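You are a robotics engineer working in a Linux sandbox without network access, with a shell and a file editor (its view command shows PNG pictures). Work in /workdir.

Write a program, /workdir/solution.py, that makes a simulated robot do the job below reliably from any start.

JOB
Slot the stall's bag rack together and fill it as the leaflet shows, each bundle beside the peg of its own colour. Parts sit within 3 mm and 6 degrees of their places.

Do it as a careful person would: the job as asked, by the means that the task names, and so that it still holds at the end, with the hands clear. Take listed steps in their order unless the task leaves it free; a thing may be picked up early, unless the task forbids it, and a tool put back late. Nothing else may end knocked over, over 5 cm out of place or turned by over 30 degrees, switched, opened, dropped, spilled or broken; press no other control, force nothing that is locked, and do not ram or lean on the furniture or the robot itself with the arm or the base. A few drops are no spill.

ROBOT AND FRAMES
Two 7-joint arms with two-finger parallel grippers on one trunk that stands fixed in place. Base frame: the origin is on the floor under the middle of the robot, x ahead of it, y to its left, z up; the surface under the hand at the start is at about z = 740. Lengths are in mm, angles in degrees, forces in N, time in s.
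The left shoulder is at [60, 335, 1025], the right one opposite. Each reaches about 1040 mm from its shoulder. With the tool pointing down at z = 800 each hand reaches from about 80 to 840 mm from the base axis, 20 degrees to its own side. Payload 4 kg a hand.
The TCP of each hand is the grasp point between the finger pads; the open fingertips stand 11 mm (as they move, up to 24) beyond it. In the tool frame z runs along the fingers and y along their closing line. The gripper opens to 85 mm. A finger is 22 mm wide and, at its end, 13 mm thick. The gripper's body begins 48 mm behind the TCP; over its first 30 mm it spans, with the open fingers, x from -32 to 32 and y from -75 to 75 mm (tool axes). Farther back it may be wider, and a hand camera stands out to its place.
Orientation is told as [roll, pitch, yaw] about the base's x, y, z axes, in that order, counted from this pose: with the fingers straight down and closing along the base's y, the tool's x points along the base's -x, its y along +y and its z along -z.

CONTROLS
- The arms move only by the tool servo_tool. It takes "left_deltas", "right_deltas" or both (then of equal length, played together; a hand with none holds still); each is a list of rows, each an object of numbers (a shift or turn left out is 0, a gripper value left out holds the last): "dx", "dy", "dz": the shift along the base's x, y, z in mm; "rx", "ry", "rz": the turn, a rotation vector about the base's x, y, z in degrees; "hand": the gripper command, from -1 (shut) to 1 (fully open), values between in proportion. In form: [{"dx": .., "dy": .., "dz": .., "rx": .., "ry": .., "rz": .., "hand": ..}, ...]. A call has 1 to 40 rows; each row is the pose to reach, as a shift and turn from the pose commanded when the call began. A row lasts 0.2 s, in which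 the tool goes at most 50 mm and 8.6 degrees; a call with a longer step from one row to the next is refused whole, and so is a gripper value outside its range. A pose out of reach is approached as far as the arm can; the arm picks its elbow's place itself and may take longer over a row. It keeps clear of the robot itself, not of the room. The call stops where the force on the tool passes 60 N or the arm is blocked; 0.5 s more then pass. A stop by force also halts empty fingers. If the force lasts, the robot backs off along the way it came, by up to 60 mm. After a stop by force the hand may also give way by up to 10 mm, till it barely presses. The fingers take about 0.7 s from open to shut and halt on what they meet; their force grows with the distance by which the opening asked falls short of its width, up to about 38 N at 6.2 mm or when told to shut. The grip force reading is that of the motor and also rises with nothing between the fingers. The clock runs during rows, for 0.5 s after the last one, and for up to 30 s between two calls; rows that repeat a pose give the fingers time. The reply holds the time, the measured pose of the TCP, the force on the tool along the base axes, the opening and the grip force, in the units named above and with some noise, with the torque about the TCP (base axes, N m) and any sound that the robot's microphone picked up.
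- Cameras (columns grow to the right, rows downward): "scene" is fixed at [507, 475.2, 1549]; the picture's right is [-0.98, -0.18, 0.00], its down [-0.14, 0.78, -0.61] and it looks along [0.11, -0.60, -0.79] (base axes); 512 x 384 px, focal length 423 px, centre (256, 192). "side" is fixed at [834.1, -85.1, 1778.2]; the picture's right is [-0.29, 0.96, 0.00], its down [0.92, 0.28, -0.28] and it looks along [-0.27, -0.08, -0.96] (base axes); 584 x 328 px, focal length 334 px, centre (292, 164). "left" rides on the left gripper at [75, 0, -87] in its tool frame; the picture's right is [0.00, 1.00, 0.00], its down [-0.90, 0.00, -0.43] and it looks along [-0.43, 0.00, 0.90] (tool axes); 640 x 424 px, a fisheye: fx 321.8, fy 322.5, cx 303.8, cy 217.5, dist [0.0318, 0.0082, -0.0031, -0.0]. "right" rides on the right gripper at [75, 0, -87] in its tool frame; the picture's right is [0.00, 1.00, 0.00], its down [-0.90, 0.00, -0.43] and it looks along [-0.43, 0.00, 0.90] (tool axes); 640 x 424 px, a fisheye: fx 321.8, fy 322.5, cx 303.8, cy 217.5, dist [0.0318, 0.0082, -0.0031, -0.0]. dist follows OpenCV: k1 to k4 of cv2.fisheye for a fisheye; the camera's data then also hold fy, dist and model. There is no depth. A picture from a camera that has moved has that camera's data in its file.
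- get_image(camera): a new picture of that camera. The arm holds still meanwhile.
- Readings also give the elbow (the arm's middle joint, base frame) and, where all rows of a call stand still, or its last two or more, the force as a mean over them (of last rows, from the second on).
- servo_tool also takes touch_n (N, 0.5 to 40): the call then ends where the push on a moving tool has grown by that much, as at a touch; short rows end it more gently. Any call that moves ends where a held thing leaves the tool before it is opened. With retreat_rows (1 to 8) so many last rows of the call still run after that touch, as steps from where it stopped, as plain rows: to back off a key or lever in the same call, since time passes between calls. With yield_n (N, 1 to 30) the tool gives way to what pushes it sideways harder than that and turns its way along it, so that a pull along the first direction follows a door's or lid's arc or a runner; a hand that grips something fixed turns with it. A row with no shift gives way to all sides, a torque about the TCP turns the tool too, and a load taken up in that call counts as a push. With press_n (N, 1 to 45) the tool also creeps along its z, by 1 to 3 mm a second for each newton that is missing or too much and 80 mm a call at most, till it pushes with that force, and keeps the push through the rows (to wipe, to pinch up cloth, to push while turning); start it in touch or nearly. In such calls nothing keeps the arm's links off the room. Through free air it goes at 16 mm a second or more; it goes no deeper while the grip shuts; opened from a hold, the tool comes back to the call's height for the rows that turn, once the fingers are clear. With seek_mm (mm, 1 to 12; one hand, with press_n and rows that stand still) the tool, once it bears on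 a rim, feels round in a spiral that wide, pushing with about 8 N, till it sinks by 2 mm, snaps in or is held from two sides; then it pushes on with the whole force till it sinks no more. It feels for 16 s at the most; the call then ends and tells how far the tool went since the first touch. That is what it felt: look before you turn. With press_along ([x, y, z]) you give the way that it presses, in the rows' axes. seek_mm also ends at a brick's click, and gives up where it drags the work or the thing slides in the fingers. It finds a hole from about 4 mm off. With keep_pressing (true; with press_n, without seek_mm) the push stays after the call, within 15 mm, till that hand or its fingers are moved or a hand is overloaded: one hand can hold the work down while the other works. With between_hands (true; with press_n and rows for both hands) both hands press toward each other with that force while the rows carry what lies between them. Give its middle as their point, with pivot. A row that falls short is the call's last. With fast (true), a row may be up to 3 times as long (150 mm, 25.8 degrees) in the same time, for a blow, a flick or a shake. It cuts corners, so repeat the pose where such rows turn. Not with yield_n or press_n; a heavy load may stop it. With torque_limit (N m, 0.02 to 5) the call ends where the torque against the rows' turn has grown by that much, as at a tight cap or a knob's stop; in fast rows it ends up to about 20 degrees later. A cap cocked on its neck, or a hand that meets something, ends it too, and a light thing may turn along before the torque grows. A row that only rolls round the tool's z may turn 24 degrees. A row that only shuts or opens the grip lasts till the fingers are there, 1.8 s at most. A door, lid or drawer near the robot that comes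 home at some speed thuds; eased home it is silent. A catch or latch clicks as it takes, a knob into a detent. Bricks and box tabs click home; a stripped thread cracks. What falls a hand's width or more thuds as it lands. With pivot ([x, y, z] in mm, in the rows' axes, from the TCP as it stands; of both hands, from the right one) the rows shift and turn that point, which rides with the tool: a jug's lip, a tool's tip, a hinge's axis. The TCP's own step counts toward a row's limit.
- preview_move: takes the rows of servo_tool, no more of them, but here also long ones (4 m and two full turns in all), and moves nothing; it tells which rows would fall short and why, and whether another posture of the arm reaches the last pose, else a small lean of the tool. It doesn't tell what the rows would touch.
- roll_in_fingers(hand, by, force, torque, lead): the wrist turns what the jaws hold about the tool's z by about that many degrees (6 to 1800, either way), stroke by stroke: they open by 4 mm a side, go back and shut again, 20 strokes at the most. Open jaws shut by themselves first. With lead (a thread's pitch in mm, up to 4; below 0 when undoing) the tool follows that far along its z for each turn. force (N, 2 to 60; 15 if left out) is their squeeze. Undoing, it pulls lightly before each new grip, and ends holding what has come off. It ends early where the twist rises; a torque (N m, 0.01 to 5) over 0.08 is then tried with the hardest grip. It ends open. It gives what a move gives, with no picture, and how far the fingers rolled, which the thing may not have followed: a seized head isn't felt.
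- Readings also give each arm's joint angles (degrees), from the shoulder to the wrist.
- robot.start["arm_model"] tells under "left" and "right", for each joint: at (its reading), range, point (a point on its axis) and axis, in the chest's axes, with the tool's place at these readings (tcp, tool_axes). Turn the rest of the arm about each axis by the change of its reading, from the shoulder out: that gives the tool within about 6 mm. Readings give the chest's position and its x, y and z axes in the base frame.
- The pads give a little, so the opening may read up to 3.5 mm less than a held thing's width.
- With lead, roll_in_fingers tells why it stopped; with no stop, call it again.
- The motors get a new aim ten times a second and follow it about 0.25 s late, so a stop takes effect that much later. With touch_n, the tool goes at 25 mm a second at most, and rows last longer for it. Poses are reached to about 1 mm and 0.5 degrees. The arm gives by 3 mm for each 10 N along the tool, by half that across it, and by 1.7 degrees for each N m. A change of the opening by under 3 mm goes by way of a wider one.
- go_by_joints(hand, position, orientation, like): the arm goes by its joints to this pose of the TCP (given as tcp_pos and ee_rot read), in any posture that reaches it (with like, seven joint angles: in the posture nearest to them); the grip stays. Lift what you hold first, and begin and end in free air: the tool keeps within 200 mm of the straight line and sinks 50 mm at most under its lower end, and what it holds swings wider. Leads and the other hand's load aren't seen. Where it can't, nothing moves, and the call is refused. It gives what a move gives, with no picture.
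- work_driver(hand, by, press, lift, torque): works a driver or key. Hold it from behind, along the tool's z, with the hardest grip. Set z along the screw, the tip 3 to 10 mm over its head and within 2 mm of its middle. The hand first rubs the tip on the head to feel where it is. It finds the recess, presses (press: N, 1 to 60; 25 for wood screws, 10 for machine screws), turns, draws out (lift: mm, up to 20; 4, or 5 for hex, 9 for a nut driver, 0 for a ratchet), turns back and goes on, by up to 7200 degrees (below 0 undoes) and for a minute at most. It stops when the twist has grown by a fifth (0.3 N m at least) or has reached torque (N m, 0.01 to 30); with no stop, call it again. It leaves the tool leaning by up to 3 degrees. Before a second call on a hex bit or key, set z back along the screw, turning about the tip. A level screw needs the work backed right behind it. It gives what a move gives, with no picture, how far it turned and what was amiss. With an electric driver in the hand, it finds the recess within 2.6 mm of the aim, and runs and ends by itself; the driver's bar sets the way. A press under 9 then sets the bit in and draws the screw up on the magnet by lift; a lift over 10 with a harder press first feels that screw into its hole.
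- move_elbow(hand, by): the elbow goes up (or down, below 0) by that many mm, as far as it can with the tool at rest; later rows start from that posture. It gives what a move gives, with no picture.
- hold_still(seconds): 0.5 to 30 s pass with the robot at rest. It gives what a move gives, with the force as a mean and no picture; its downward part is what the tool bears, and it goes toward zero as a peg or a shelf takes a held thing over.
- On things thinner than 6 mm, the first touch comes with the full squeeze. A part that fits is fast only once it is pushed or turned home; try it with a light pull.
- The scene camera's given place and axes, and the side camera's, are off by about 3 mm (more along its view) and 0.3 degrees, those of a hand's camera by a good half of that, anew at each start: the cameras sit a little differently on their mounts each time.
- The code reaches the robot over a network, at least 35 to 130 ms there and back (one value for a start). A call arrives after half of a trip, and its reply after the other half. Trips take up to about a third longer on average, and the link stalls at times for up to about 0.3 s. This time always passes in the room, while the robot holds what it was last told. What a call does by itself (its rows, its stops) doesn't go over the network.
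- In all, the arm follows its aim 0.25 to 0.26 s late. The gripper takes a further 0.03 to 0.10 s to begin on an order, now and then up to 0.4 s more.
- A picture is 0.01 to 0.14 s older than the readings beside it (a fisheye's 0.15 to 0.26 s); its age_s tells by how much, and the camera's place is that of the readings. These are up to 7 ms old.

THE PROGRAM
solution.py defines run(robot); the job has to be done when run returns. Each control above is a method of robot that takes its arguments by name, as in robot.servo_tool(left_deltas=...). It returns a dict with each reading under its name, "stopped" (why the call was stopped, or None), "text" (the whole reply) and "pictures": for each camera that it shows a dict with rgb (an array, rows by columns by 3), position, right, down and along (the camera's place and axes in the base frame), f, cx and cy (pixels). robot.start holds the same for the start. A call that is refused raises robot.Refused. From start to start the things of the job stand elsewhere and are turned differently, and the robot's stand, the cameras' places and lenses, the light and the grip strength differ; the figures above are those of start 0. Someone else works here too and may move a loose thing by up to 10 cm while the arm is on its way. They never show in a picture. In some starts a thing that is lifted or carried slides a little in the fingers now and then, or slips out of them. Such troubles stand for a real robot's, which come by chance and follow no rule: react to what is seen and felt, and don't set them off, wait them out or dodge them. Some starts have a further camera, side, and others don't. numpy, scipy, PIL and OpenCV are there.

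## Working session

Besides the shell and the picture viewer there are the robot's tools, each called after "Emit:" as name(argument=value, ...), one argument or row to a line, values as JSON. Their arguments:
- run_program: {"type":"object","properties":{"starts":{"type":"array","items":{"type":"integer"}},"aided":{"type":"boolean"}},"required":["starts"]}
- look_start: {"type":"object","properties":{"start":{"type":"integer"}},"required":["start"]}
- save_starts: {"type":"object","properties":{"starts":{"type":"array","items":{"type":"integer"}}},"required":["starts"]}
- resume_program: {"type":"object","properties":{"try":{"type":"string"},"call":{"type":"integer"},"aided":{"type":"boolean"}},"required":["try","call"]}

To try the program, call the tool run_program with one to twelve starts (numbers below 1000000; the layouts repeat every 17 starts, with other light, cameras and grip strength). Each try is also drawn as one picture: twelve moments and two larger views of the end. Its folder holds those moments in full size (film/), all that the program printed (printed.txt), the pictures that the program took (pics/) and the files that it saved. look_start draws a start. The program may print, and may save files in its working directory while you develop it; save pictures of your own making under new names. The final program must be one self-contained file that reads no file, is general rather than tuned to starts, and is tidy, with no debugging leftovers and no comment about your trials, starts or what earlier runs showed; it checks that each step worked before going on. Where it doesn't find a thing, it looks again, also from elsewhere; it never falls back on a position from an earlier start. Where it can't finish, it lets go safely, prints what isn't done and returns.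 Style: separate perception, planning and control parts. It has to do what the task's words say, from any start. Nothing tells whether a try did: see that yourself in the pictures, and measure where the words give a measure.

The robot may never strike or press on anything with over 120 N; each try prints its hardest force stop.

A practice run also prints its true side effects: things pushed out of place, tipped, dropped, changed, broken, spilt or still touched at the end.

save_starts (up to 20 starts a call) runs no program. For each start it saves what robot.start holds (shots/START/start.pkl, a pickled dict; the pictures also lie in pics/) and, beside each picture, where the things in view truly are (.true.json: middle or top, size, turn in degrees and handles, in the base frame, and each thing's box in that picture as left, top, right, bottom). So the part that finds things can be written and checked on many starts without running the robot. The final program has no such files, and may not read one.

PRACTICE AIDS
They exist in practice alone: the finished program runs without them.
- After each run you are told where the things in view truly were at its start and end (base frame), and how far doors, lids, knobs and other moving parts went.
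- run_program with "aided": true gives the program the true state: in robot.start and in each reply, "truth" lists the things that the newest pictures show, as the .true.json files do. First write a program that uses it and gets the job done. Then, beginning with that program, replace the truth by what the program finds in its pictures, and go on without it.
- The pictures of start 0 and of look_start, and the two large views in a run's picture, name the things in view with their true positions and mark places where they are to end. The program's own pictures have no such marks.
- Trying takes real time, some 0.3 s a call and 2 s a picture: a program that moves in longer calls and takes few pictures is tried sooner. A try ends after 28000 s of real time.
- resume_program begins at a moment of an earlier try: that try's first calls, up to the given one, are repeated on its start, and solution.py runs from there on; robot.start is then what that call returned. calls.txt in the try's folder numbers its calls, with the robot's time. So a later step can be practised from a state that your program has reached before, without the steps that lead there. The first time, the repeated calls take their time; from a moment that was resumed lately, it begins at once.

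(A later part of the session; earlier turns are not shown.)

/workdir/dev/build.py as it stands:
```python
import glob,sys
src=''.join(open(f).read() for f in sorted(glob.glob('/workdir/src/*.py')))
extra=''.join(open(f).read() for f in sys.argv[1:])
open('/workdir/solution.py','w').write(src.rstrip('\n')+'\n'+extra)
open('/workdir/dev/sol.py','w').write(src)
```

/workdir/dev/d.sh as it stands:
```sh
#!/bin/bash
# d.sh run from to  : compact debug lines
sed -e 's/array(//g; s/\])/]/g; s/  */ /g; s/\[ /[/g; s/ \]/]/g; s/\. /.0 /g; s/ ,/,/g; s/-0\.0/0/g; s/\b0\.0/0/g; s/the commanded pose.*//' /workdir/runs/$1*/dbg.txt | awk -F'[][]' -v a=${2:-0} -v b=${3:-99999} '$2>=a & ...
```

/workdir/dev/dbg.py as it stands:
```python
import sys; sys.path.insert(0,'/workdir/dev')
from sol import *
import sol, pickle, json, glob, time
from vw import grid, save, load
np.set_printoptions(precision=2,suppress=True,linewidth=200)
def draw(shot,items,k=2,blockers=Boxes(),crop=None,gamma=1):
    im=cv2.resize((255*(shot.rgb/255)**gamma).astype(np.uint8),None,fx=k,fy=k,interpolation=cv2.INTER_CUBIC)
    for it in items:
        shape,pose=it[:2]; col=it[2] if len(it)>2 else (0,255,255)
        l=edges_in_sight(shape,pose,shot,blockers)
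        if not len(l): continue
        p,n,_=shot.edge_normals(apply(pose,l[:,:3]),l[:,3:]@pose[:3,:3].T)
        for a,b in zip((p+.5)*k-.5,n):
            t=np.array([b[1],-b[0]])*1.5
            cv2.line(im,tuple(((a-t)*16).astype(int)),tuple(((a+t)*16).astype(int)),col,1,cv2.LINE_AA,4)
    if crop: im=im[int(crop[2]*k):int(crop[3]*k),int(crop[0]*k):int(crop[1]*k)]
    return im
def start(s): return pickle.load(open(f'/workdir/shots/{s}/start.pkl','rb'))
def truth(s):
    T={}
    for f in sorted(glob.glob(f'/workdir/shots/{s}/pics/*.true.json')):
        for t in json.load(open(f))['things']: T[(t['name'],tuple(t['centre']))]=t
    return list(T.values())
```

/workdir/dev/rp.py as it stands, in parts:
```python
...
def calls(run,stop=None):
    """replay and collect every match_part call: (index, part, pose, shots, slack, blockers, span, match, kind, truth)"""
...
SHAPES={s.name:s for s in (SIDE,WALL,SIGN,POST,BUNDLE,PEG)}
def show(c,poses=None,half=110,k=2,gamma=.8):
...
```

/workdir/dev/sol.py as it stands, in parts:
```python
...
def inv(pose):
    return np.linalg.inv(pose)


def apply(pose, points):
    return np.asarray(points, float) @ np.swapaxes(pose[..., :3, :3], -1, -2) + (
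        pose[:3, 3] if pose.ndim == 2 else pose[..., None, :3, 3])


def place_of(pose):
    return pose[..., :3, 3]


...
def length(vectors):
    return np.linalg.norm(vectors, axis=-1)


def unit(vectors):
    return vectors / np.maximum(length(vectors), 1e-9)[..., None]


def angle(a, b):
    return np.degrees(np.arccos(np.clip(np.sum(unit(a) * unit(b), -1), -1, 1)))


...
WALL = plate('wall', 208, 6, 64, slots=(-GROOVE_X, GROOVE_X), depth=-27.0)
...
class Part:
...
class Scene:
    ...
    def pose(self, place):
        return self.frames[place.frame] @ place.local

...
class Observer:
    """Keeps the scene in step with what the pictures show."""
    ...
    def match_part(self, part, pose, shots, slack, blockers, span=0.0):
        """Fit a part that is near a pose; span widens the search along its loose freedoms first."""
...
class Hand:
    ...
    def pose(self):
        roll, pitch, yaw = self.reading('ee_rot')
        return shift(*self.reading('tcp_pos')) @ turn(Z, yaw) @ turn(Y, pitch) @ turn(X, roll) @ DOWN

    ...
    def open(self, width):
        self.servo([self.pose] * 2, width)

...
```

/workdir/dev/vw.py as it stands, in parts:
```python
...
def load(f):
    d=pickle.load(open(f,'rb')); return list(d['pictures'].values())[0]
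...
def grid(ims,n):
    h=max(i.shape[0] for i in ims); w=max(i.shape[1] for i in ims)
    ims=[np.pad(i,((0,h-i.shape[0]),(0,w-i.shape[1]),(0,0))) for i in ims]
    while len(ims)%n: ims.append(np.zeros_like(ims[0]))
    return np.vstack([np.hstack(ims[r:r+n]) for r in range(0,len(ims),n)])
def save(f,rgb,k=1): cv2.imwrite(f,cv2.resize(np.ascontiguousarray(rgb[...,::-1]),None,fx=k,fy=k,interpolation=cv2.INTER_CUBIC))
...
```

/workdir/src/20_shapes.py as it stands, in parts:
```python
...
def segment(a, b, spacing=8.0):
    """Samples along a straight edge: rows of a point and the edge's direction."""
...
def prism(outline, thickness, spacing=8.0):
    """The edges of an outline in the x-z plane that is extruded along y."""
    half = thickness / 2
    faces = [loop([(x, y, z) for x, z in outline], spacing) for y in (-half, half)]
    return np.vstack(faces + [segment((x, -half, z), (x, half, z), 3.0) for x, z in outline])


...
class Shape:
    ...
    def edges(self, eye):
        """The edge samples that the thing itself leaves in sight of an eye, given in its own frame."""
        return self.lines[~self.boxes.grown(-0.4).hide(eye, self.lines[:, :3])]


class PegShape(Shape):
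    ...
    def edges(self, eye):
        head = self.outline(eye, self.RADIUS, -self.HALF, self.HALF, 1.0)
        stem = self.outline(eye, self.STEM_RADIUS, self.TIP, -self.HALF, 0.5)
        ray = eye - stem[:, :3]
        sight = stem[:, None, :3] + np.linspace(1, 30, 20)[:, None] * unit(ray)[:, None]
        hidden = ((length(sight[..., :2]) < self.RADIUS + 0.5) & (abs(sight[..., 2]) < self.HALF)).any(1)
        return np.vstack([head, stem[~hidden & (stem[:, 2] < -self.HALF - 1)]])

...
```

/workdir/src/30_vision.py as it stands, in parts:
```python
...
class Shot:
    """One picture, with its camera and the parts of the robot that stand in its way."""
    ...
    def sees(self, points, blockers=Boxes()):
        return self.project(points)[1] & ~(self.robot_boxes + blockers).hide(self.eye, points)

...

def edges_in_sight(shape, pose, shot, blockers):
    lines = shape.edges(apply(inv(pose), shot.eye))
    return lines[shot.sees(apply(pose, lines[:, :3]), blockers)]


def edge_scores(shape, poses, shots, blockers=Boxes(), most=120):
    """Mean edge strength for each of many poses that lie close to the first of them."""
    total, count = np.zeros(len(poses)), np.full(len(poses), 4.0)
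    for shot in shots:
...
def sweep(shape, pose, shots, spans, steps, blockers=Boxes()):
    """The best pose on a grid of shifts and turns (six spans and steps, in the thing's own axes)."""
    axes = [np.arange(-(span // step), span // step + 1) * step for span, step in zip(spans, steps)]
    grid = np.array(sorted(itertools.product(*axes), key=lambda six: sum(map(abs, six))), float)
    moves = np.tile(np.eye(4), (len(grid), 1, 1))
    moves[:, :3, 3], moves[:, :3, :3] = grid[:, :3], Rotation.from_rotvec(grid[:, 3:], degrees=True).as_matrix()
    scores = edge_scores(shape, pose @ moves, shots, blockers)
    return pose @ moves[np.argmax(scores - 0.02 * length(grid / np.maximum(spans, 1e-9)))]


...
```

View /workdir/v/a.png

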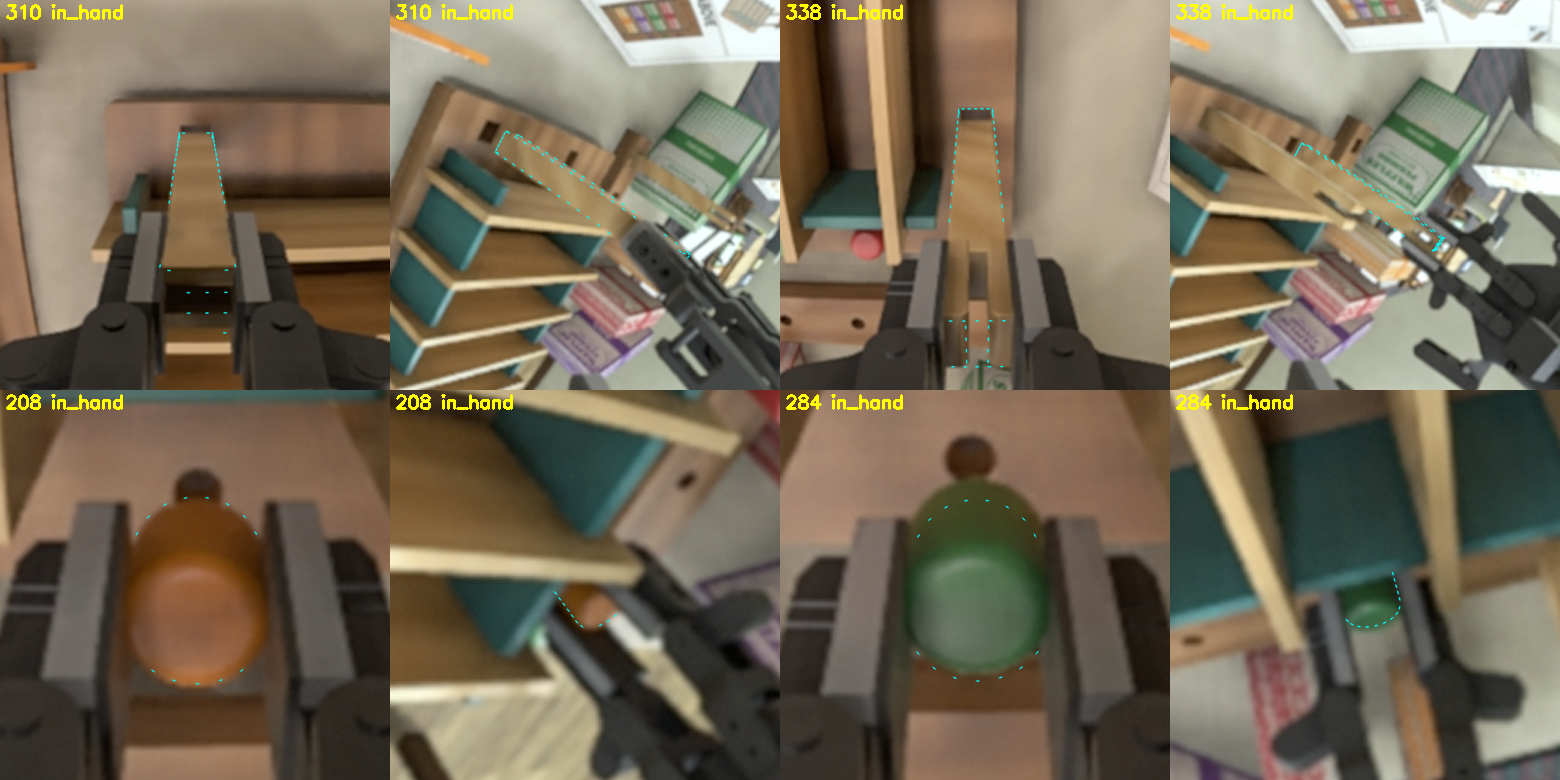

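```bash
cd /workdir/dev; ./d.sh 009_start5 100 | grep -v -e register -e 'servo.*\] $' | cut -c1-130;  ./d.sh 009_start12 22 | grep -v -e 'servo.*\] $' | cut -c1-130 | head -48; cat > g2.py <<'E'
from rp import *
by={c['i']:c for c in pickle.load(open('/tmp/c2.pkl','rb'))}
for i in (66,69,173,176): print(i,place_of(by[i]['pose']),place_of(by[i]['match'].pose),[t['centre'] for t in by[i]['truth'] if 'wall' in t['name']])
save('/workdir/v/a.png',grid([draw(by[i]['shots'][0],[(WALL,by[i]['match'].pose)],k=1.6,blockers=by[i]['blockers'],crop=(190,420,0,424)) for i in (66,69,173,176)],4))
E
python3 g2.py
```

```text
[101] in hand wall (0.82, 122, [-0.7, 0, -1.1, 0, 0.6, 0.1])
[101] error [-1.7 1.6 1.9 0 -0.8 -0.1]
[102] above [0.3 -0.5 60.5] [0 -0.3 0.1]
[104] short -0.6 [-0.7 -0.4 -0.6]
[105] pressed -0.7 [-0.6 -0.4 -0.7]
[109] verify 0.9 111 [0.3 -0.4 -0.4 -0.8 0.1 -0.1]
[109] MOVE wall left rack 1 drop 0 t 246.6
[112] confirm wall (0.94, 52, [-3.2, -0.1, 0, 0.6, 0, 0.2])
[115] confirm wall (0.87, 53, [-4.6, 1.3, 0, 1.0, 0, -0.2])
[115] Not done: the wall has moved
[115] real 253 cpu 43 calls 116
[23] missing [] ['table', 'rack', 'leaflet', 'bar', 'stand']
[23] MOVE purple peg right rack 10 drop 0 t 52.3
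[25] confirm purple peg (0.98, 122, [0.1, -0.7, 0.6, 0.5, 0, 0.])
[28] confirm purple peg (0.98, 116, [0.1, 0.2, 0.4, -0.3, -0.1, -0.])
[31] at [0.5 -0.2 1.4]
[37] register [(1.0, 127, [0.2, 0.9, -0.3, 0.1, -0.1, 0.1]), (0.93, 196, [-0.6, 0.8, -0.9, -0.1, 0.1, 0.2])]
[37] in hand purple peg (0.77, 85, [0.4, -0.6, 1.0, 0, 1.7, -0.])
[37] error [0.3 -0.8 -0.5 -0.2 -1.7 0.3]
[38] above [0.4 0.3 6.7] [0 0 0.1]
[40] short 1.2 [0.7 1.1 1.2]
[44] register [(1.0, 137, [-0.1, 1.2, -0.5, 0, 0, -0.1]), (0.94, 207, [-0.9, 0, -0.9, -0.1, 0.1, 0.1])]
[44] verify 0.96 227 [0.8 0.6 -0.2 0.4 0.4 -0.]
[44] MOVE purple peg left bar 17 drop 0 t 108.9
[47] confirm purple peg (0.96, 105, [-0.2, -0.4, 0.8, 0.5, 0.4, 0.])
[50] confirm purple peg (0.97, 85, [-0.1, 1.2, -2.4, -0.4, 0.3, -0.])
[53] at [0.4 -0.1 1.4]
[59] register [(0.79, 67, [0.6, 0.3, -0.1, 0, 0, 0.]), (0.85, 46, [2.2, -1.9, 0.1, 0, 0, 0.])]
[59] in hand purple peg (0.95, 188, [-1.1, 0.5, 0.9, 0, 2.3, 0.])
[59] error [3.1 0.3 -0.9 0 -2.3 -0.1]
[62] register [(0.8, 69, [-0.4, 0, 0.6, 0, 0.1, 0.]), (0.85, 47, [2.0, -1.9, 0.1, 0, 0, 0.])]
[62] in hand purple peg (0.95, 185, [-0.1, 0.4, -0.5, 0, 1.7, -0.])
[62] error [-1.3 -0.1 0.3 -0.2 -1.8 -0.]
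[63] above [-0.6 -1.5 19.8] [0.2 0.3 0.3]
[65] servo left [11.9 -0.4 -10.7 0.1 0 -0.1] [0.8 -0.6 1.8] stopped in row 7 (left hand): the force on the tool changed by as much
[65] short 12.9 [0.3 -0.9 12.9]
[66] sought 8.2 [-0.1 0.1 8.2]
[67] servo left [7.4 0.3 -8.9 -0.2 0.1 0.1] [-0.2 0.2 1.7] stopped in row 4 (left hand): the force on the tool changed by as much
[67] short 8.5 [-0.5 0.5 8.5]
[68] sought 5.8 [-1.8 -0.3 5.8]
[69] servo left [6.1 0.1 -6.6 0 0.2 0.2] [-0.9 0 1.7] stopped in row 4 (left hand): the force on the tool changed by as much
[69] short 5.9 [-2.0 -0.3 5.9]
[70] sought 3.5 [0.7 -1.1 3.5]
[73] register [(0.82, 74, [0, -0.9, 0.1, 0, 0, -0.1]), (0.85, 46, [2.5, -1.9, 0.1, 0, 0, 0.])]
[73] in hand purple peg (0.96, 205, [0.1, 0.1, 6.8, 0, -7.4, -0.])
[73] error [-2.7 1.7 -1.7 0.3 8.1 -1.3]
[76] register [(0.74, 70, [0.3, -0.7, 0.1, 0, 0, 0.2]), (0.85, 46, [2.4, -1.0, 0.1, 0, 0, 0.2])]
[76] in hand purple peg (0.95, 204, [0.3, 0.2, 0.2, 0, -3.8, -0.])
[76] error [0.4 0.1 -0.7 -0.2 3.8 -0.1]
[79] register [(0.79, 71, [-0.8, 1.2, 0.2, 0, 0, 0.]), (0.85, 47, [2.2, -0.4, 0, 0, 0, 0.2])]
[79] in hand purple peg (0.95, 202, [0, -0.1, -0.1, 0, -1.4, 0.])
[79] error [-0.3 0.2 0.1 -0.1 1.4 0.5]
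[80] above [1.7 1.3 20.8] [0 0.2 -0.1]
[82] servo left [7.8 -2.6 -6.1 -0.2 0.3 -0.] [-0.7 0.3 1.4] stopped in row 8 (left hand): the force on the tool changed by as much
[82] short 6.9 [0.4 -0.7 6.9]
[83] sought 6.8 [-1.8 2.4 6.8]
[86] register [(0.71, 70, [0.4, 1.2, 0, 0, 0, 0.2]), (0.83, 46, [2.9, -1.4, 0, 0, 0, -0.])]
[86] in hand purple peg (0.94, 193, [-0.1, 0.2, -0.4, 0, 2.9, 0.])
[86] error [1.4 -1.5 4.3 0 -3.2 0.3]
66 [619.82 124.57 777.87] [620.36 127.72 777.88] [[460.0, 125.0, 778.0], [500.0, 125.0, 778.0], [540.0, 125.0, 778.0], [580.0, 125.0, 778.0], [620.0, 125.0, 778.0]]
69 [620.36 127.72 777.88] [621.05 124.76 777.97] [[460.0, 125.0, 778.0], [500.0, 125.0, 778.0], [540.0, 125.0, 778.0], [580.0, 125.0, 778.0], [620.0, 125.0, 778.0]]
173 [459.66 124.57 777.61] [459.24 118.92 777.6 ] [[460.0, 125.0, 778.0], [519.0, -124.0, 794.0], [567.0, -123.0, 794.0], [615.0, -124.0, 794.0], [663.0, -124.0, 794.0]]
176 [459.24 118.92 777.6 ] [459.92 118.83 777.6 ] [[460.0, 125.0, 778.0], [519.0, -124.0, 794.0], [567.0, -123.0, 794.0], [615.0, -124.0, 794.0], [663.0, -124.0, 794.0]]
```

View /workdir/v/a.png

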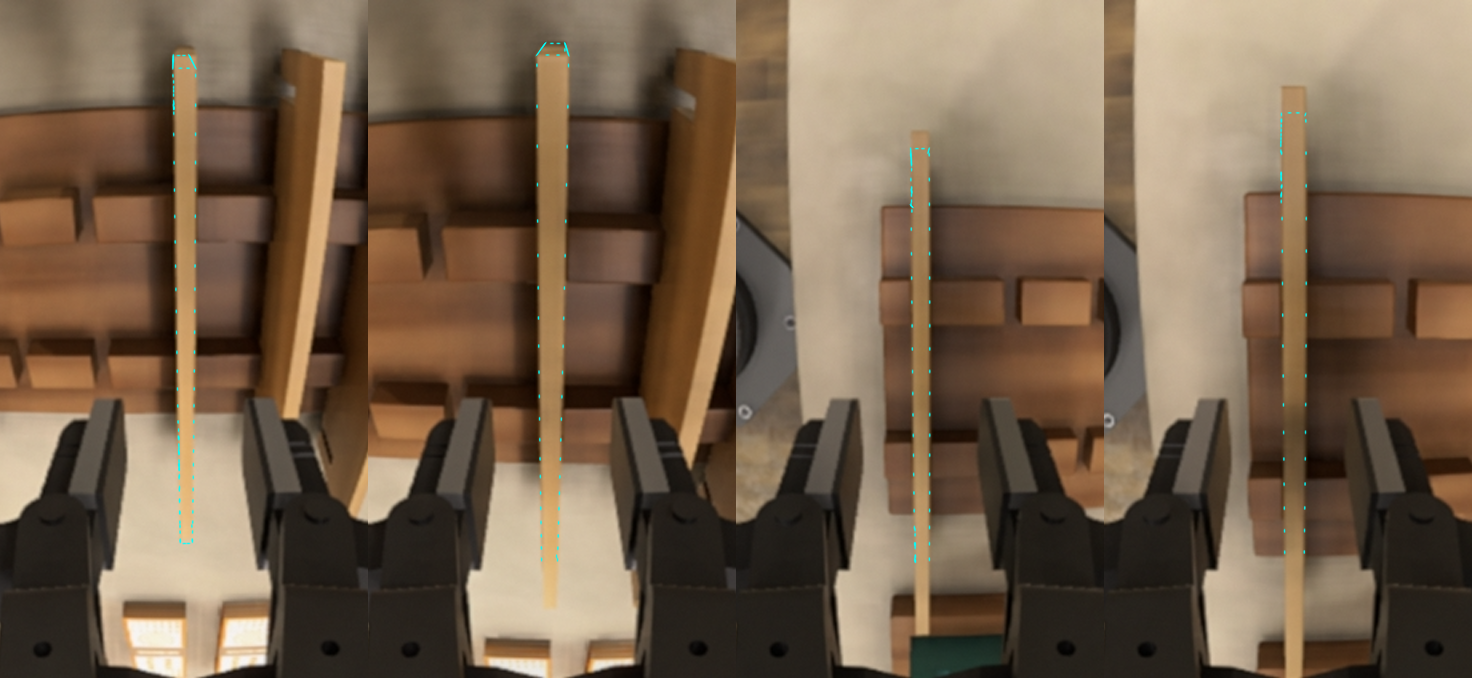

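```bash
cd /workdir/dev; cat > g2.py <<'E'
from rp import *
C=calls('009_start12',75); by={c['i']:c for c in C}
pickle.dump(C,open('/tmp/c12.pkl','wb'))
for i in (50,59,62,73):
    c=by[i]; print(i,apply(c['match'].pose,[0,0,-7]),c['match'].pose[:3,2],{(tuple(t['centre']),t['tilt'],t['yaw']) for t in c['truth'] if 'purple m' in t['name']})
save('/workdir/v/a.png',grid(show(by[50],half=65,k=3)+show(by[47],half=65,k=3)+show(by[62],half=65,k=3)+show(by[73],half=65,k=3),3))
E
python3 g2.py
```

```text
end 75 
50 [355.56 -71.71 771.41] [1.   0.03 0.01] {((357.0, -71.0, 772.0), 90, -85.0)}
59 [ 469.95 -273.23  796.57] [0.   0.04 1.  ] {((470.0, -273.0, 796.0), 1, 93.0)}
62 [ 469.13 -268.77  795.83] [0.   0.03 1.  ] {((470.0, -268.0, 795.0), 3, 93.0)}
73 [ 471.02 -267.32  797.85] [-0.   -0.14  0.99] {((473.0, -266.0, 798.0), 21, 105.0)}
```

View /workdir/v/a.png

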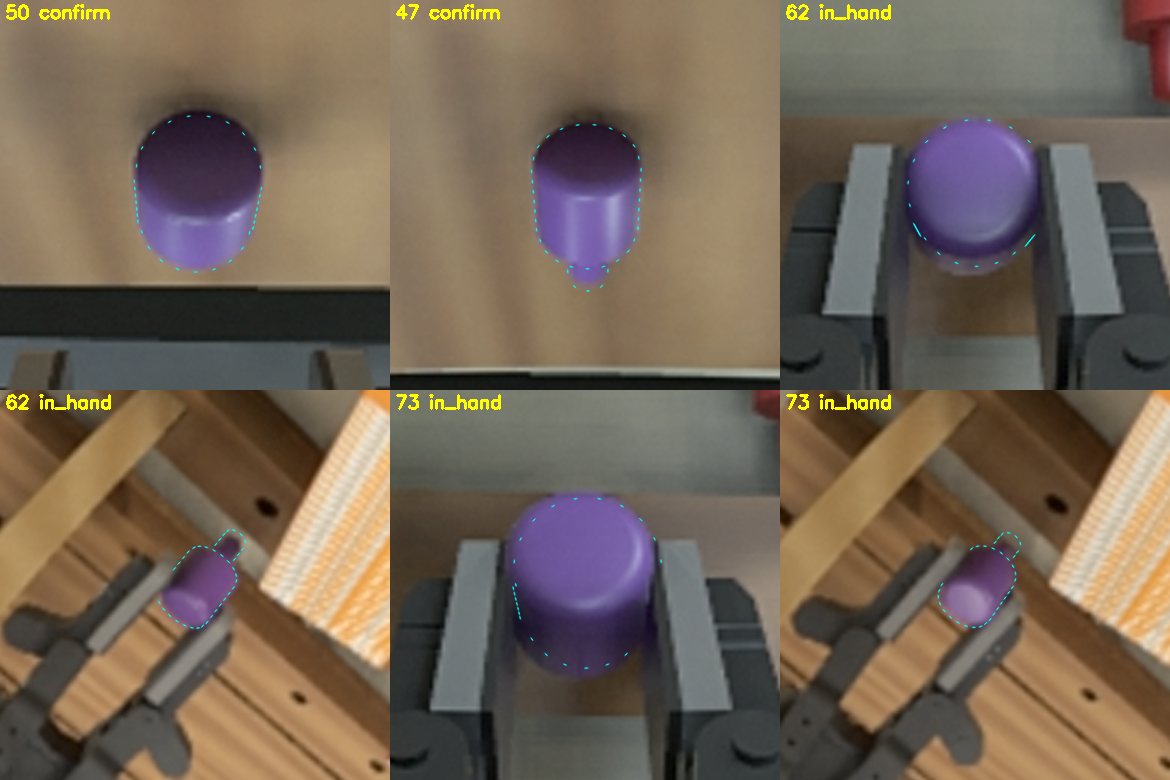

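```bash
cd /workdir/dev; cat > mkset.py <<'E'
from rp import *
for run in sys.argv[1:]:
    C=calls(run)
    for c in C:
        c['shots']=[dict(pic=dict(rgb=s.rgb.astype(np.uint8),f=s.focal[0],fy=s.focal[1],cx=s.centre[0],cy=s.centre[1],dist=s.fisheye,model='fisheye'),pose=s.pose,boxes=s.robot_boxes) for s in c['shots']]
    pickle.dump(C,open(f'/tmp/set_{run}.pkl','wb'))
E
cat >> rp.py <<'E'
NAMES={'side':'slotted side','wall':'cross wall','sign':'stall sign','post':'sign post','peg':'marker peg','bundle':'bag bundle'}
def dataset(*runs):
    for run in runs:
        for c in pickle.load(open(f'/tmp/set_{run}.pkl','rb')):
            c['run']=run; c['get']=lambda c=c:[Shot(s['pic'],s['boxes'],s['pose']) for s in c['shots']]
            ts=[t for t in c['truth'] or [] if NAMES[c['shape']] in t['name'] and (c['shape'] not in('peg','bundle') or c['colour'] in t['name'])]
            c['t']=min(ts,key=lambda t:length(t['centre']-place_of(c['pose'])),default=None)
            yield c
def terr(c,pose):
    t=c['t']
    if t is None or pose is None: return None
    ctr=apply(pose,[0,0,-7]) if c['shape']=='peg' else place_of(pose)
    return np.r_[(ctr-t['centre'])@pose[:3,:3],angle(pose[:3,2],Z)-t['tilt']]
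def fmt(v): return '-' if v is None else '['+' '.join('%.1f'%x for x in v)+']'
E
(python3 mkset.py 009_start0 &  python3 mkset.py 009_start5 009_start12; wait); cd ..; python3 - <<'E'
p='src/30_vision.py'; s=open(p).read()
s=s.replace('''def edges_in_sight(shape, pose, shot, blockers):
    lines = shape.edges(apply(inv(pose), shot.eye))
    return lines[shot.sees(apply(pose, lines[:, :3]), blockers)]
''','''def edges_in_sight(shape, pose, shot, blockers):
    """The edge samples that a shot can show, thinned out where they are foreshortened."""
    eye = apply(inv(pose), shot.eye)
    lines = shape.edges(eye)
    breadth = np.minimum(1.4 * length(np.cross(unit(lines[:, :3] - eye), lines[:, 3:])), 1)
    lines = lines[(np.diff(np.floor(np.cumsum(np.r_[0.5, breadth]))) > 0) & (breadth > 0.35)]
    return lines[shot.sees(apply(pose, lines[:, :3]), blockers)]
''')
s=s.replace("scores - 0.02 * length(grid","scores - 0.012 * length(grid")
open(p,'w').write(s)
p='src/20_shapes.py'; s=open(p).read()
s=s.replace("[segment((x, -half, z), (x, half, z), 3.0) for x, z in outline]","[segment((x, -half, z), (x, half, z), 1.5 + thickness / 12) for x, z in outline]")
open(p,'w').write(s)
E
python3 dev/build.py; cd dev; cat > g6.py <<'E'
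from rp import *
class S:
    def lookalikes(s,p): return s.l
for c in dataset('009_start0','009_start5'):
    if c['shape']=='peg' or c['kind']!='confirm': continue
    shp=SHAPES[c['shape']]; o=Observer(S()); shots=c['get']()
    m=o.match_part(Part(shp,c['colour']),c['pose'],shots,c['slack'],c['blockers'],c['span'])
    print(c['i'],c['shape'],'prior',fmt(terr(c,c['pose'])),'old',fmt(terr(c,c['match'].pose)),'new',fmt(terr(c,m and m.pose)),m and round(m.support,2))
E
python3 g6.py
```

```text
end 115 the wall has moved
end 103 the purple peg does not go in
end 369 the post is not where it was put
26 side prior [-0.1 0.3 -0.0 0.0] old [-1.8 -0.6 -0.0 0.8] new [-1.9 -0.6 -0.0 0.8] 0.92
45 side prior [-0.2 -0.1 -0.1 0.0] old [-0.2 -0.0 -0.1 0.9] new [-0.2 0.0 -0.1 0.8] 0.9
66 wall prior [-0.4 0.2 -0.1 0.0] old [2.7 -0.4 -0.1 0.8] new [-0.7 -0.4 -0.1 0.7] 0.92
69 wall prior [2.7 -0.4 -0.1 0.8] old [-0.2 -1.1 -0.0 0.1] new [-0.2 -1.5 -0.1 0.8] 0.93
103 wall prior [2.3 0.3 -0.3 0.0] old [-1.8 0.4 -0.2 0.4] new [-1.8 -0.5 -0.2 1.1] 0.98
106 wall prior [-1.8 0.4 -0.2 0.4] old [-0.9 0.4 -0.1 0.1] new [-0.9 0.7 -0.1 0.6] 0.98
127 wall prior [-0.2 0.2 -0.3 0.0] old [3.3 0.8 -0.3 1.1] new [-1.7 0.4 -0.3 0.2] 0.97
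130 wall prior [3.3 0.8 -0.3 1.1] old [-0.2 0.6 -0.2 1.9] new [-0.1 0.6 -0.3 1.9] 0.97
153 wall prior [-0.4 0.4 -0.3 0.0] old [-0.5 0.0 -0.2 0.2] new [-0.5 -0.5 -0.2 0.7] 0.99
156 wall prior [-0.5 0.0 -0.2 0.2] old [-0.6 0.9 -0.2 0.2] new [0.3 0.6 -0.2 0.4] 1.0
173 wall prior [-0.4 0.3 -0.4 0.0] old [-6.1 0.8 -0.4 0.5] new [0.0 0.7 -0.4 0.4] 0.98
176 wall prior [-6.1 0.8 -0.4 0.5] old [-6.2 0.1 -0.4 1.0] new [-10.2 -0.1 -0.4 0.6] 0.9
301 post prior [0.3 -0.4 -0.8 0.1] old [-1.3 1.1 -0.8 0.2] new [-1.1 1.0 -0.8 0.1] 0.73
330 post prior [0.4 -0.5 -0.7 0.1] old [-1.6 1.1 -0.7 0.2] new [-1.4 1.2 -0.7 0.2] 0.6
25 side prior [-0.1 -1.2 -0.1 0.0] old [-0.3 1.1 -0.3 1.0] new [-0.3 1.0 -0.3 0.8] 0.95
44 side prior [-0.3 -1.1 -0.3 0.0] old [-2.1 -0.3 -0.4 0.2] new [-2.4 -0.4 -0.4 0.1] 0.91
65 wall prior [-0.2 -0.9 -0.2 0.0] old [-0.3 0.6 -0.1 0.7] new [-0.3 0.6 -0.1 0.7] 1.0
68 wall prior [-0.3 0.6 -0.1 0.7] old [-2.2 0.9 -0.1 1.0] new [-0.2 0.8 -0.1 1.0] 1.0
89 wall prior [-0.3 -0.6 -0.3 0.0] old [-1.6 0.2 -0.3 0.3] new [-1.6 0.2 -0.2 0.4] 1.0
92 wall prior [-1.6 0.2 -0.3 0.3] old [-0.5 -0.0 -0.2 0.4] new [-0.5 -0.0 -0.2 0.4] 1.0
112 wall prior [-0.5 -0.6 -0.3 0.0] old [-3.7 -0.6 -0.3 0.6] new [1.6 -1.0 -0.3 0.1] 1.0
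115 wall prior [-3.7 -0.6 -0.3 0.6] old [-8.3 0.6 -0.2 1.6] new [-1.0 0.1 -0.2 0.6] 1.0
```

```bash
cd /workdir; ls; wc -l src/*; ls dev; cat src/70_job.py
```

```text
dev
pics
runs
shots
solution.py
src
start0
tt.py
v
   17 src/00_head.py
  143 src/10_geom.py
  170 src/20_shapes.py
  220 src/30_vision.py
  281 src/35_find.py
  119 src/40_scene.py
  108 src/45_observe.py
  105 src/50_reach.py
  327 src/55_plan.py
  103 src/60_control.py
  246 src/70_job.py
 1839 total
arm_model0.txt
ba.py
ba2.py
ba3.py
build.py
d.sh
d1.py
d2.py
dbg.py
f1.py
f2.py
f3.py
f4.py
g1.py
g2.py
g3.py
g4.py
g5.py
g6.py
lay0.pkl
lay1.pkl
lay10.pkl
lay11.pkl
lay12.pkl
lay13.pkl
lay14.pkl
lay15.pkl
lay16.pkl
lay2.pkl
lay3.pkl
lay4.pkl
lay5.pkl
lay6.pkl
lay7.pkl
lay8.pkl
lay9.pkl
lib0.py
mkset.py
o1.py
o2.py
o3.py
o4.py
o5.py
o6.py
p1.py
rp.py
run_survey.py
sol.py
sv.py
t1.py
t2.py
t3.py
t4.py
vw.py
wrap.py


# ======================================================================================================
# The job
# ======================================================================================================

class Job:
    HOVER = 18.0                      # how far above its first possible contact a held part is looked at

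    def __init__(self, robot):
        self.robot = robot
        self.left, self.right = Hand(robot, 'left'), Hand(robot, 'right')
        self.left.other, self.right.other = self.right, self.left
        self.scene = Scene()
        self.observer = Observer(self.scene)
        self.planner = Planner(self.scene, [self.left.arm, self.right.arm])

    def hand_of(self, arm):
        return self.left if arm is self.left.arm else self.right

    # ---- getting about

    def way(self, hand, goal, opening=None):
        return route(hand.arm, hand.pose, hand.arm.pulled_in(goal[None])[0], hand.body(opening), self.scene.obstacles(),
                     hand.other.boxes(), hand.spin)

    def travel(self, hand, goal, opening=None):
        """Take a hand to a pose by a clear way, sending the other hand aside if need be."""
        legs = self.way(hand, goal, opening)
        if legs is None and (aside := self.way(hand.other, hand.other.arm.parked())):
            hand.other.follow(aside)
            legs = self.way(hand, goal, opening)
        if legs is None:
            raise Setback(f'no clear way for the {hand.side} hand')
        arrived = hand.follow(legs, opening)
        self.check_grip(hand)
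        if not arrived:
            raise Setback(f'the {hand.side} hand fell short')

    def check_grip(self, hand):
        if hand.part and not hand.holds(hand.part.shape):
            part, hand.part = hand.part, None
            part.held = False
            raise Setback(f'the {part} slipped out')

    # ---- looking

    def fixed_shots(self, pictures):
        arms = self.left.boxes() + self.right.boxes()
        return [Shot(picture, arms) for name, picture in pictures.items() if name not in ('left', 'right')]

    def tour(self, hand, stops):
        """Pictures from above, at stops given as x, y and yaw."""
        shots = []
        for x, y, yaw in stops:
            goal = level(x, y, TABLE + 250, yaw) @ DOWN
            while hand.arm.margin(goal) < 10 and goal[0, 3] > 400:
                goal = shift(-10) @ goal
            self.travel(hand, goal, 85.0)
            shots.append(hand.look())
        return shots

    def survey(self):
        """Find the base, and then everything round it."""
        scene, pictures = self.scene, self.robot.start['pictures']
        for hand in (self.left, self.right):
            mount = camera_mount(pictures[hand.side], hand.pose)
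            hand.mount = hand.mount if mount is None else mount
        first = [hand.shot_of(pictures[hand.side]) for hand in (self.left, self.right)] + self.fixed_shots(pictures)
        self.observer.find_rack(first)
        if match := find_leaflet(first, scene.frames['rack']):
            scene.frames['leaflet'] = match.pose
        x, y, _ = place_of(BASE.boxes.at(scene.frames['rack']).poses[0])
        shots = self.tour(self.left, [(x - 80, y + 250, 90), (x + 100, y + 250, 90), (x + 60, y + 230, 180), (x, y + 300, 270)])
        shots += self.tour(self.right, [(x, y - 60, 90), (x - 130, y - 350, 90), (x, y - 350, 90), (x + 130, y - 350, 90),
                                        (x + 120, y - 300, 180), (x + 100, y - 230, 270), (x - 80, y - 230, 270)])
        self.observer.find_rack(shots, area_round(scene.frames['rack'], 260))
        self.observer.find_missing(shots, (x - 280, x + 300, y + 100, y + 460), (x - 280, x + 400, y - 560, y - 100))
        scene.table = table_map(first + shots, scene.boxes())
        print('missing', [str(part) for part in scene.parts if not part.place], list(scene.frames))  # DBG

    def watch(self, hand, part):
        """Bring the other hand to where it sees the part that this one holds; tells whether there is such a place."""
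        watcher = hand.other
        posts = self.planner.watchposts(watcher.arm, watcher.pose, part, hand.pose @ hand.grip, hand.pose, hand.boxes())
        for post in posts[:6]:
            if distance(post, watcher.pose) < 0.01 and watcher.width > 80:
                return True
            if legs := self.way(watcher, post, 85.0):
                return watcher.follow(legs, 85.0)
        return False

    # ---- one move

    def pick(self, hand, move):
        """Look at the part from above, grip it and lift it clear."""
        scene, part = self.scene, move.part
        planned = scene.pose(part.place)
        tool = scene.frames[part.place.frame] @ move.pick.local @ move.grasp
        height = max(45.0, TABLE + BUNDLE.size[2] + 40 - tool[2, 3])
        self.travel(hand, shift(z=height) @ tool, move.pick.opening)
        for above in (35.0, 0.0) if height > 75 else (0.0,):
            if not self.observer.confirm(part, [hand.look()]):
                part.place = None
                raise Setback(f'the {part} is not where it was')
            moved = scene.pose(part.place) @ inv(planned)
            if distance(moved @ tool, tool) > 6 or length(untwist(moved)[3:]) > 12:
                raise Setback(f'the {part} has moved')
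            goal = shift(z=above) @ moved @ tool
            hand.glide(shift(z=hand.pose[2, 3] - goal[2, 3] - 3) @ goal)
            if not hand.feel(goal, 6.0) and distance(hand.pose, goal) > 3:
                hand.rise(40.0)
                raise Setback(f'the fingers met something on their way to the {part}')
        if distance(hand.pose, goal) > (0.8 if part.shape is PEG else 2.0):
            hand.feel(goal, 6.0)
        print('   at', (place_of(hand.pose) - place_of(goal)).round(1))  # DBG
        hand.shut()
        if not hand.holds(part.shape):
            hand.open(move.pick.opening)
            hand.rise(50.0)
            raise Setback(f'the fingers missed the {part}')
        depth = part.place.depth
        hand.part, hand.grip = part, inv(move.grasp)
        part.place, part.seat, part.held = None, None, True
        lifted = hand.rise(depth + 10, 20.0)
        self.check_grip(hand)
        if not lifted:
            raise Setback(f'the {part} is stuck')

    def sight(self, hand, target, watched):
        """Measure the held part's pose in the fingers, and return the pose of the target's frame as this hand sees it."""
        scene, part = self.scene, hand.part
        shots = [hand.look()] + ([hand.other.look()] if watched else [])
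        frame = scene.frames[target.frame]
        if target.frame in ('rack', 'bar'):
            fast = [other for other in scene.parts if other.seat and other.shape in (SIDE, WALL, POST)]
            blockers = scene.boxes([target.frame, *fast]) + part.shape.boxes.at(hand.pose @ hand.grip).grown(1.0)
            found = self.observer.register(target.frame, shots, blockers)
            if found is None:
                raise Setback(f'the {target.frame} is not where it was')
            frame, shots = found
            scene.frames[target.frame] = level(*place_of(frame)[:2], scene.frames[target.frame][2, 3], yaw_of(frame))
        grip = self.observer.in_hand(part, hand.pose, hand.grip, shots)
        if grip is not None:
            hand.grip = grip
        return frame

    def put(self, hand, target, option):
        """Set the held part into a place and let go of it."""
        scene, part = self.scene, hand.part
        contact = max(target.depth, option.drop)
        hover = shift(z=contact + self.HOVER)
        self.travel(hand, hover @ scene.frames[target.frame] @ option.local @ inv(hand.grip))
        watched = self.watch(hand, part)
        for attempt in range(4):
            for _ in range(3):
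                frame = self.sight(hand, target, watched)
                frame = level(*place_of(frame), yaw_of(frame))
                goal = frame @ option.local @ inv(hand.grip)
                error = untwist(inv(hand.pose @ hand.grip) @ hover @ frame @ option.local)
                print('   error', error.round(1))  # DBG
                if length(error[:3]) < 6 and length(error[3:]) < 2:
                    break
                hand.glide(hover @ goal, mm=10.0, degrees=3.0)
                self.check_grip(hand)
            hand.feel(shift(z=contact + 7) @ goal, 8.0)
            print('   above', (place_of(hand.pose) - place_of(goal)).round(1), untwist(inv(goal) @ hand.pose)[3:].round(1))  # DBG
            if self.insert(hand, shift(z=option.drop) @ goal, target, option):
                break
            hand.feel(hover @ goal, 25.0)
            self.check_grip(hand)
        else:
            raise Setback(f'the {part} does not go in')
        hand.open(option.opening)
        hand.part, part.held, part.place = None, False, Place(target.frame, option.local, target.depth)
        hand.rise(45.0)
        return watched

    def insert(self, hand, goal, target, option):
        """Lower the held part to a tool pose, feeling for the way in where it bears early; tells whether it got there."""
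        def short():
            return hand.pose[2, 3] - goal[2, 3]

        if option.drop:
            return hand.feel(goal, 8.0)
        hand.feel(shift(z=target.depth + 2) @ goal, 8.0)
        for _ in range(3):
            hand.feel(shift(z=-short() - 3) @ hand.pose, 8.0, 3.0)
            self.check_grip(hand)
            print('   short', round(short(), 1), (place_of(hand.pose) - place_of(goal)).round(1))  # DBG
            if short() < 3 or not target.depth:
                break
            before = short()
            hand.press(15.0, seek=3.0)
            self.check_grip(hand)
            print('   sought', round(short(), 1), (place_of(hand.pose) - place_of(goal)).round(1))  # DBG
            if short() < 3 or short() > before - 2:
                break
        if short() < 3 and target.depth and hand.part.shape is not BUNDLE:
            hand.press(18.0)
            print('   pressed', round(short(), 1), (place_of(hand.pose) - place_of(goal)).round(1))  # DBG
        return short() < 3

    def verify(self, hand, part, target, watched):
        """Measure where a part has come to rest; it counts as seated only if it sits as it should."""
        scene = self.scene
        shots = [hand.look()] + ([hand.other.look()] if watched else [])
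        frame = scene.frames[target.frame]
        if target.frame == 'rack':
            fast = [other for other in scene.parts if other.seat and other.shape in (SIDE, WALL, POST)]
            frame, shots = self.observer.register('rack', shots, scene.boxes(['rack', *fast])) or (frame, shots)
        meant = frame @ part.place.local
        match = self.observer.match_part(part, meant, shots, np.array([3, 1.9, 3, 1.9, 1.9, 1.9]), scene.boxes([part]), 5.0)
        if match is None:
            part.place = None
            raise Setback(f'the {part} is not where it was put')
        error = untwist(inv(meant) @ match.pose)
        print('   verify', round(match.support, 2), match.count, error.round(1))  # DBG
        if any(distance(scene.pose(seat), scene.pose(target)) < 1 for seat in seats_for(part)):
            part.seat = part.place

    def make(self, move):
        hand = self.hand_of(move.arm)
        print('MOVE', move.part, hand.side, move.target.frame, round(move.cost), 'drop', move.put.drop, 't', self.left.readings['t'])  # DBG
        self.pick(hand, move)
        watched = self.put(hand, move.target, move.put)
        self.verify(hand, move.part, move.target, watched)

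    # ---- the steps

    def do(self):
        self.survey()
        while self.scene.due():
            move = self.planner.next_move()
            if move is None:
                raise Setback(f'no way to bring the {self.scene.due()[0]} into the rack')
            self.make(move)
        for hand in (self.left, self.right):
            self.travel(hand, hand.arm.parked(), 85.0)


def run(robot):
    try:
        Job(robot).do()
    except Setback as setback:
        print('Not done:', setback)
```

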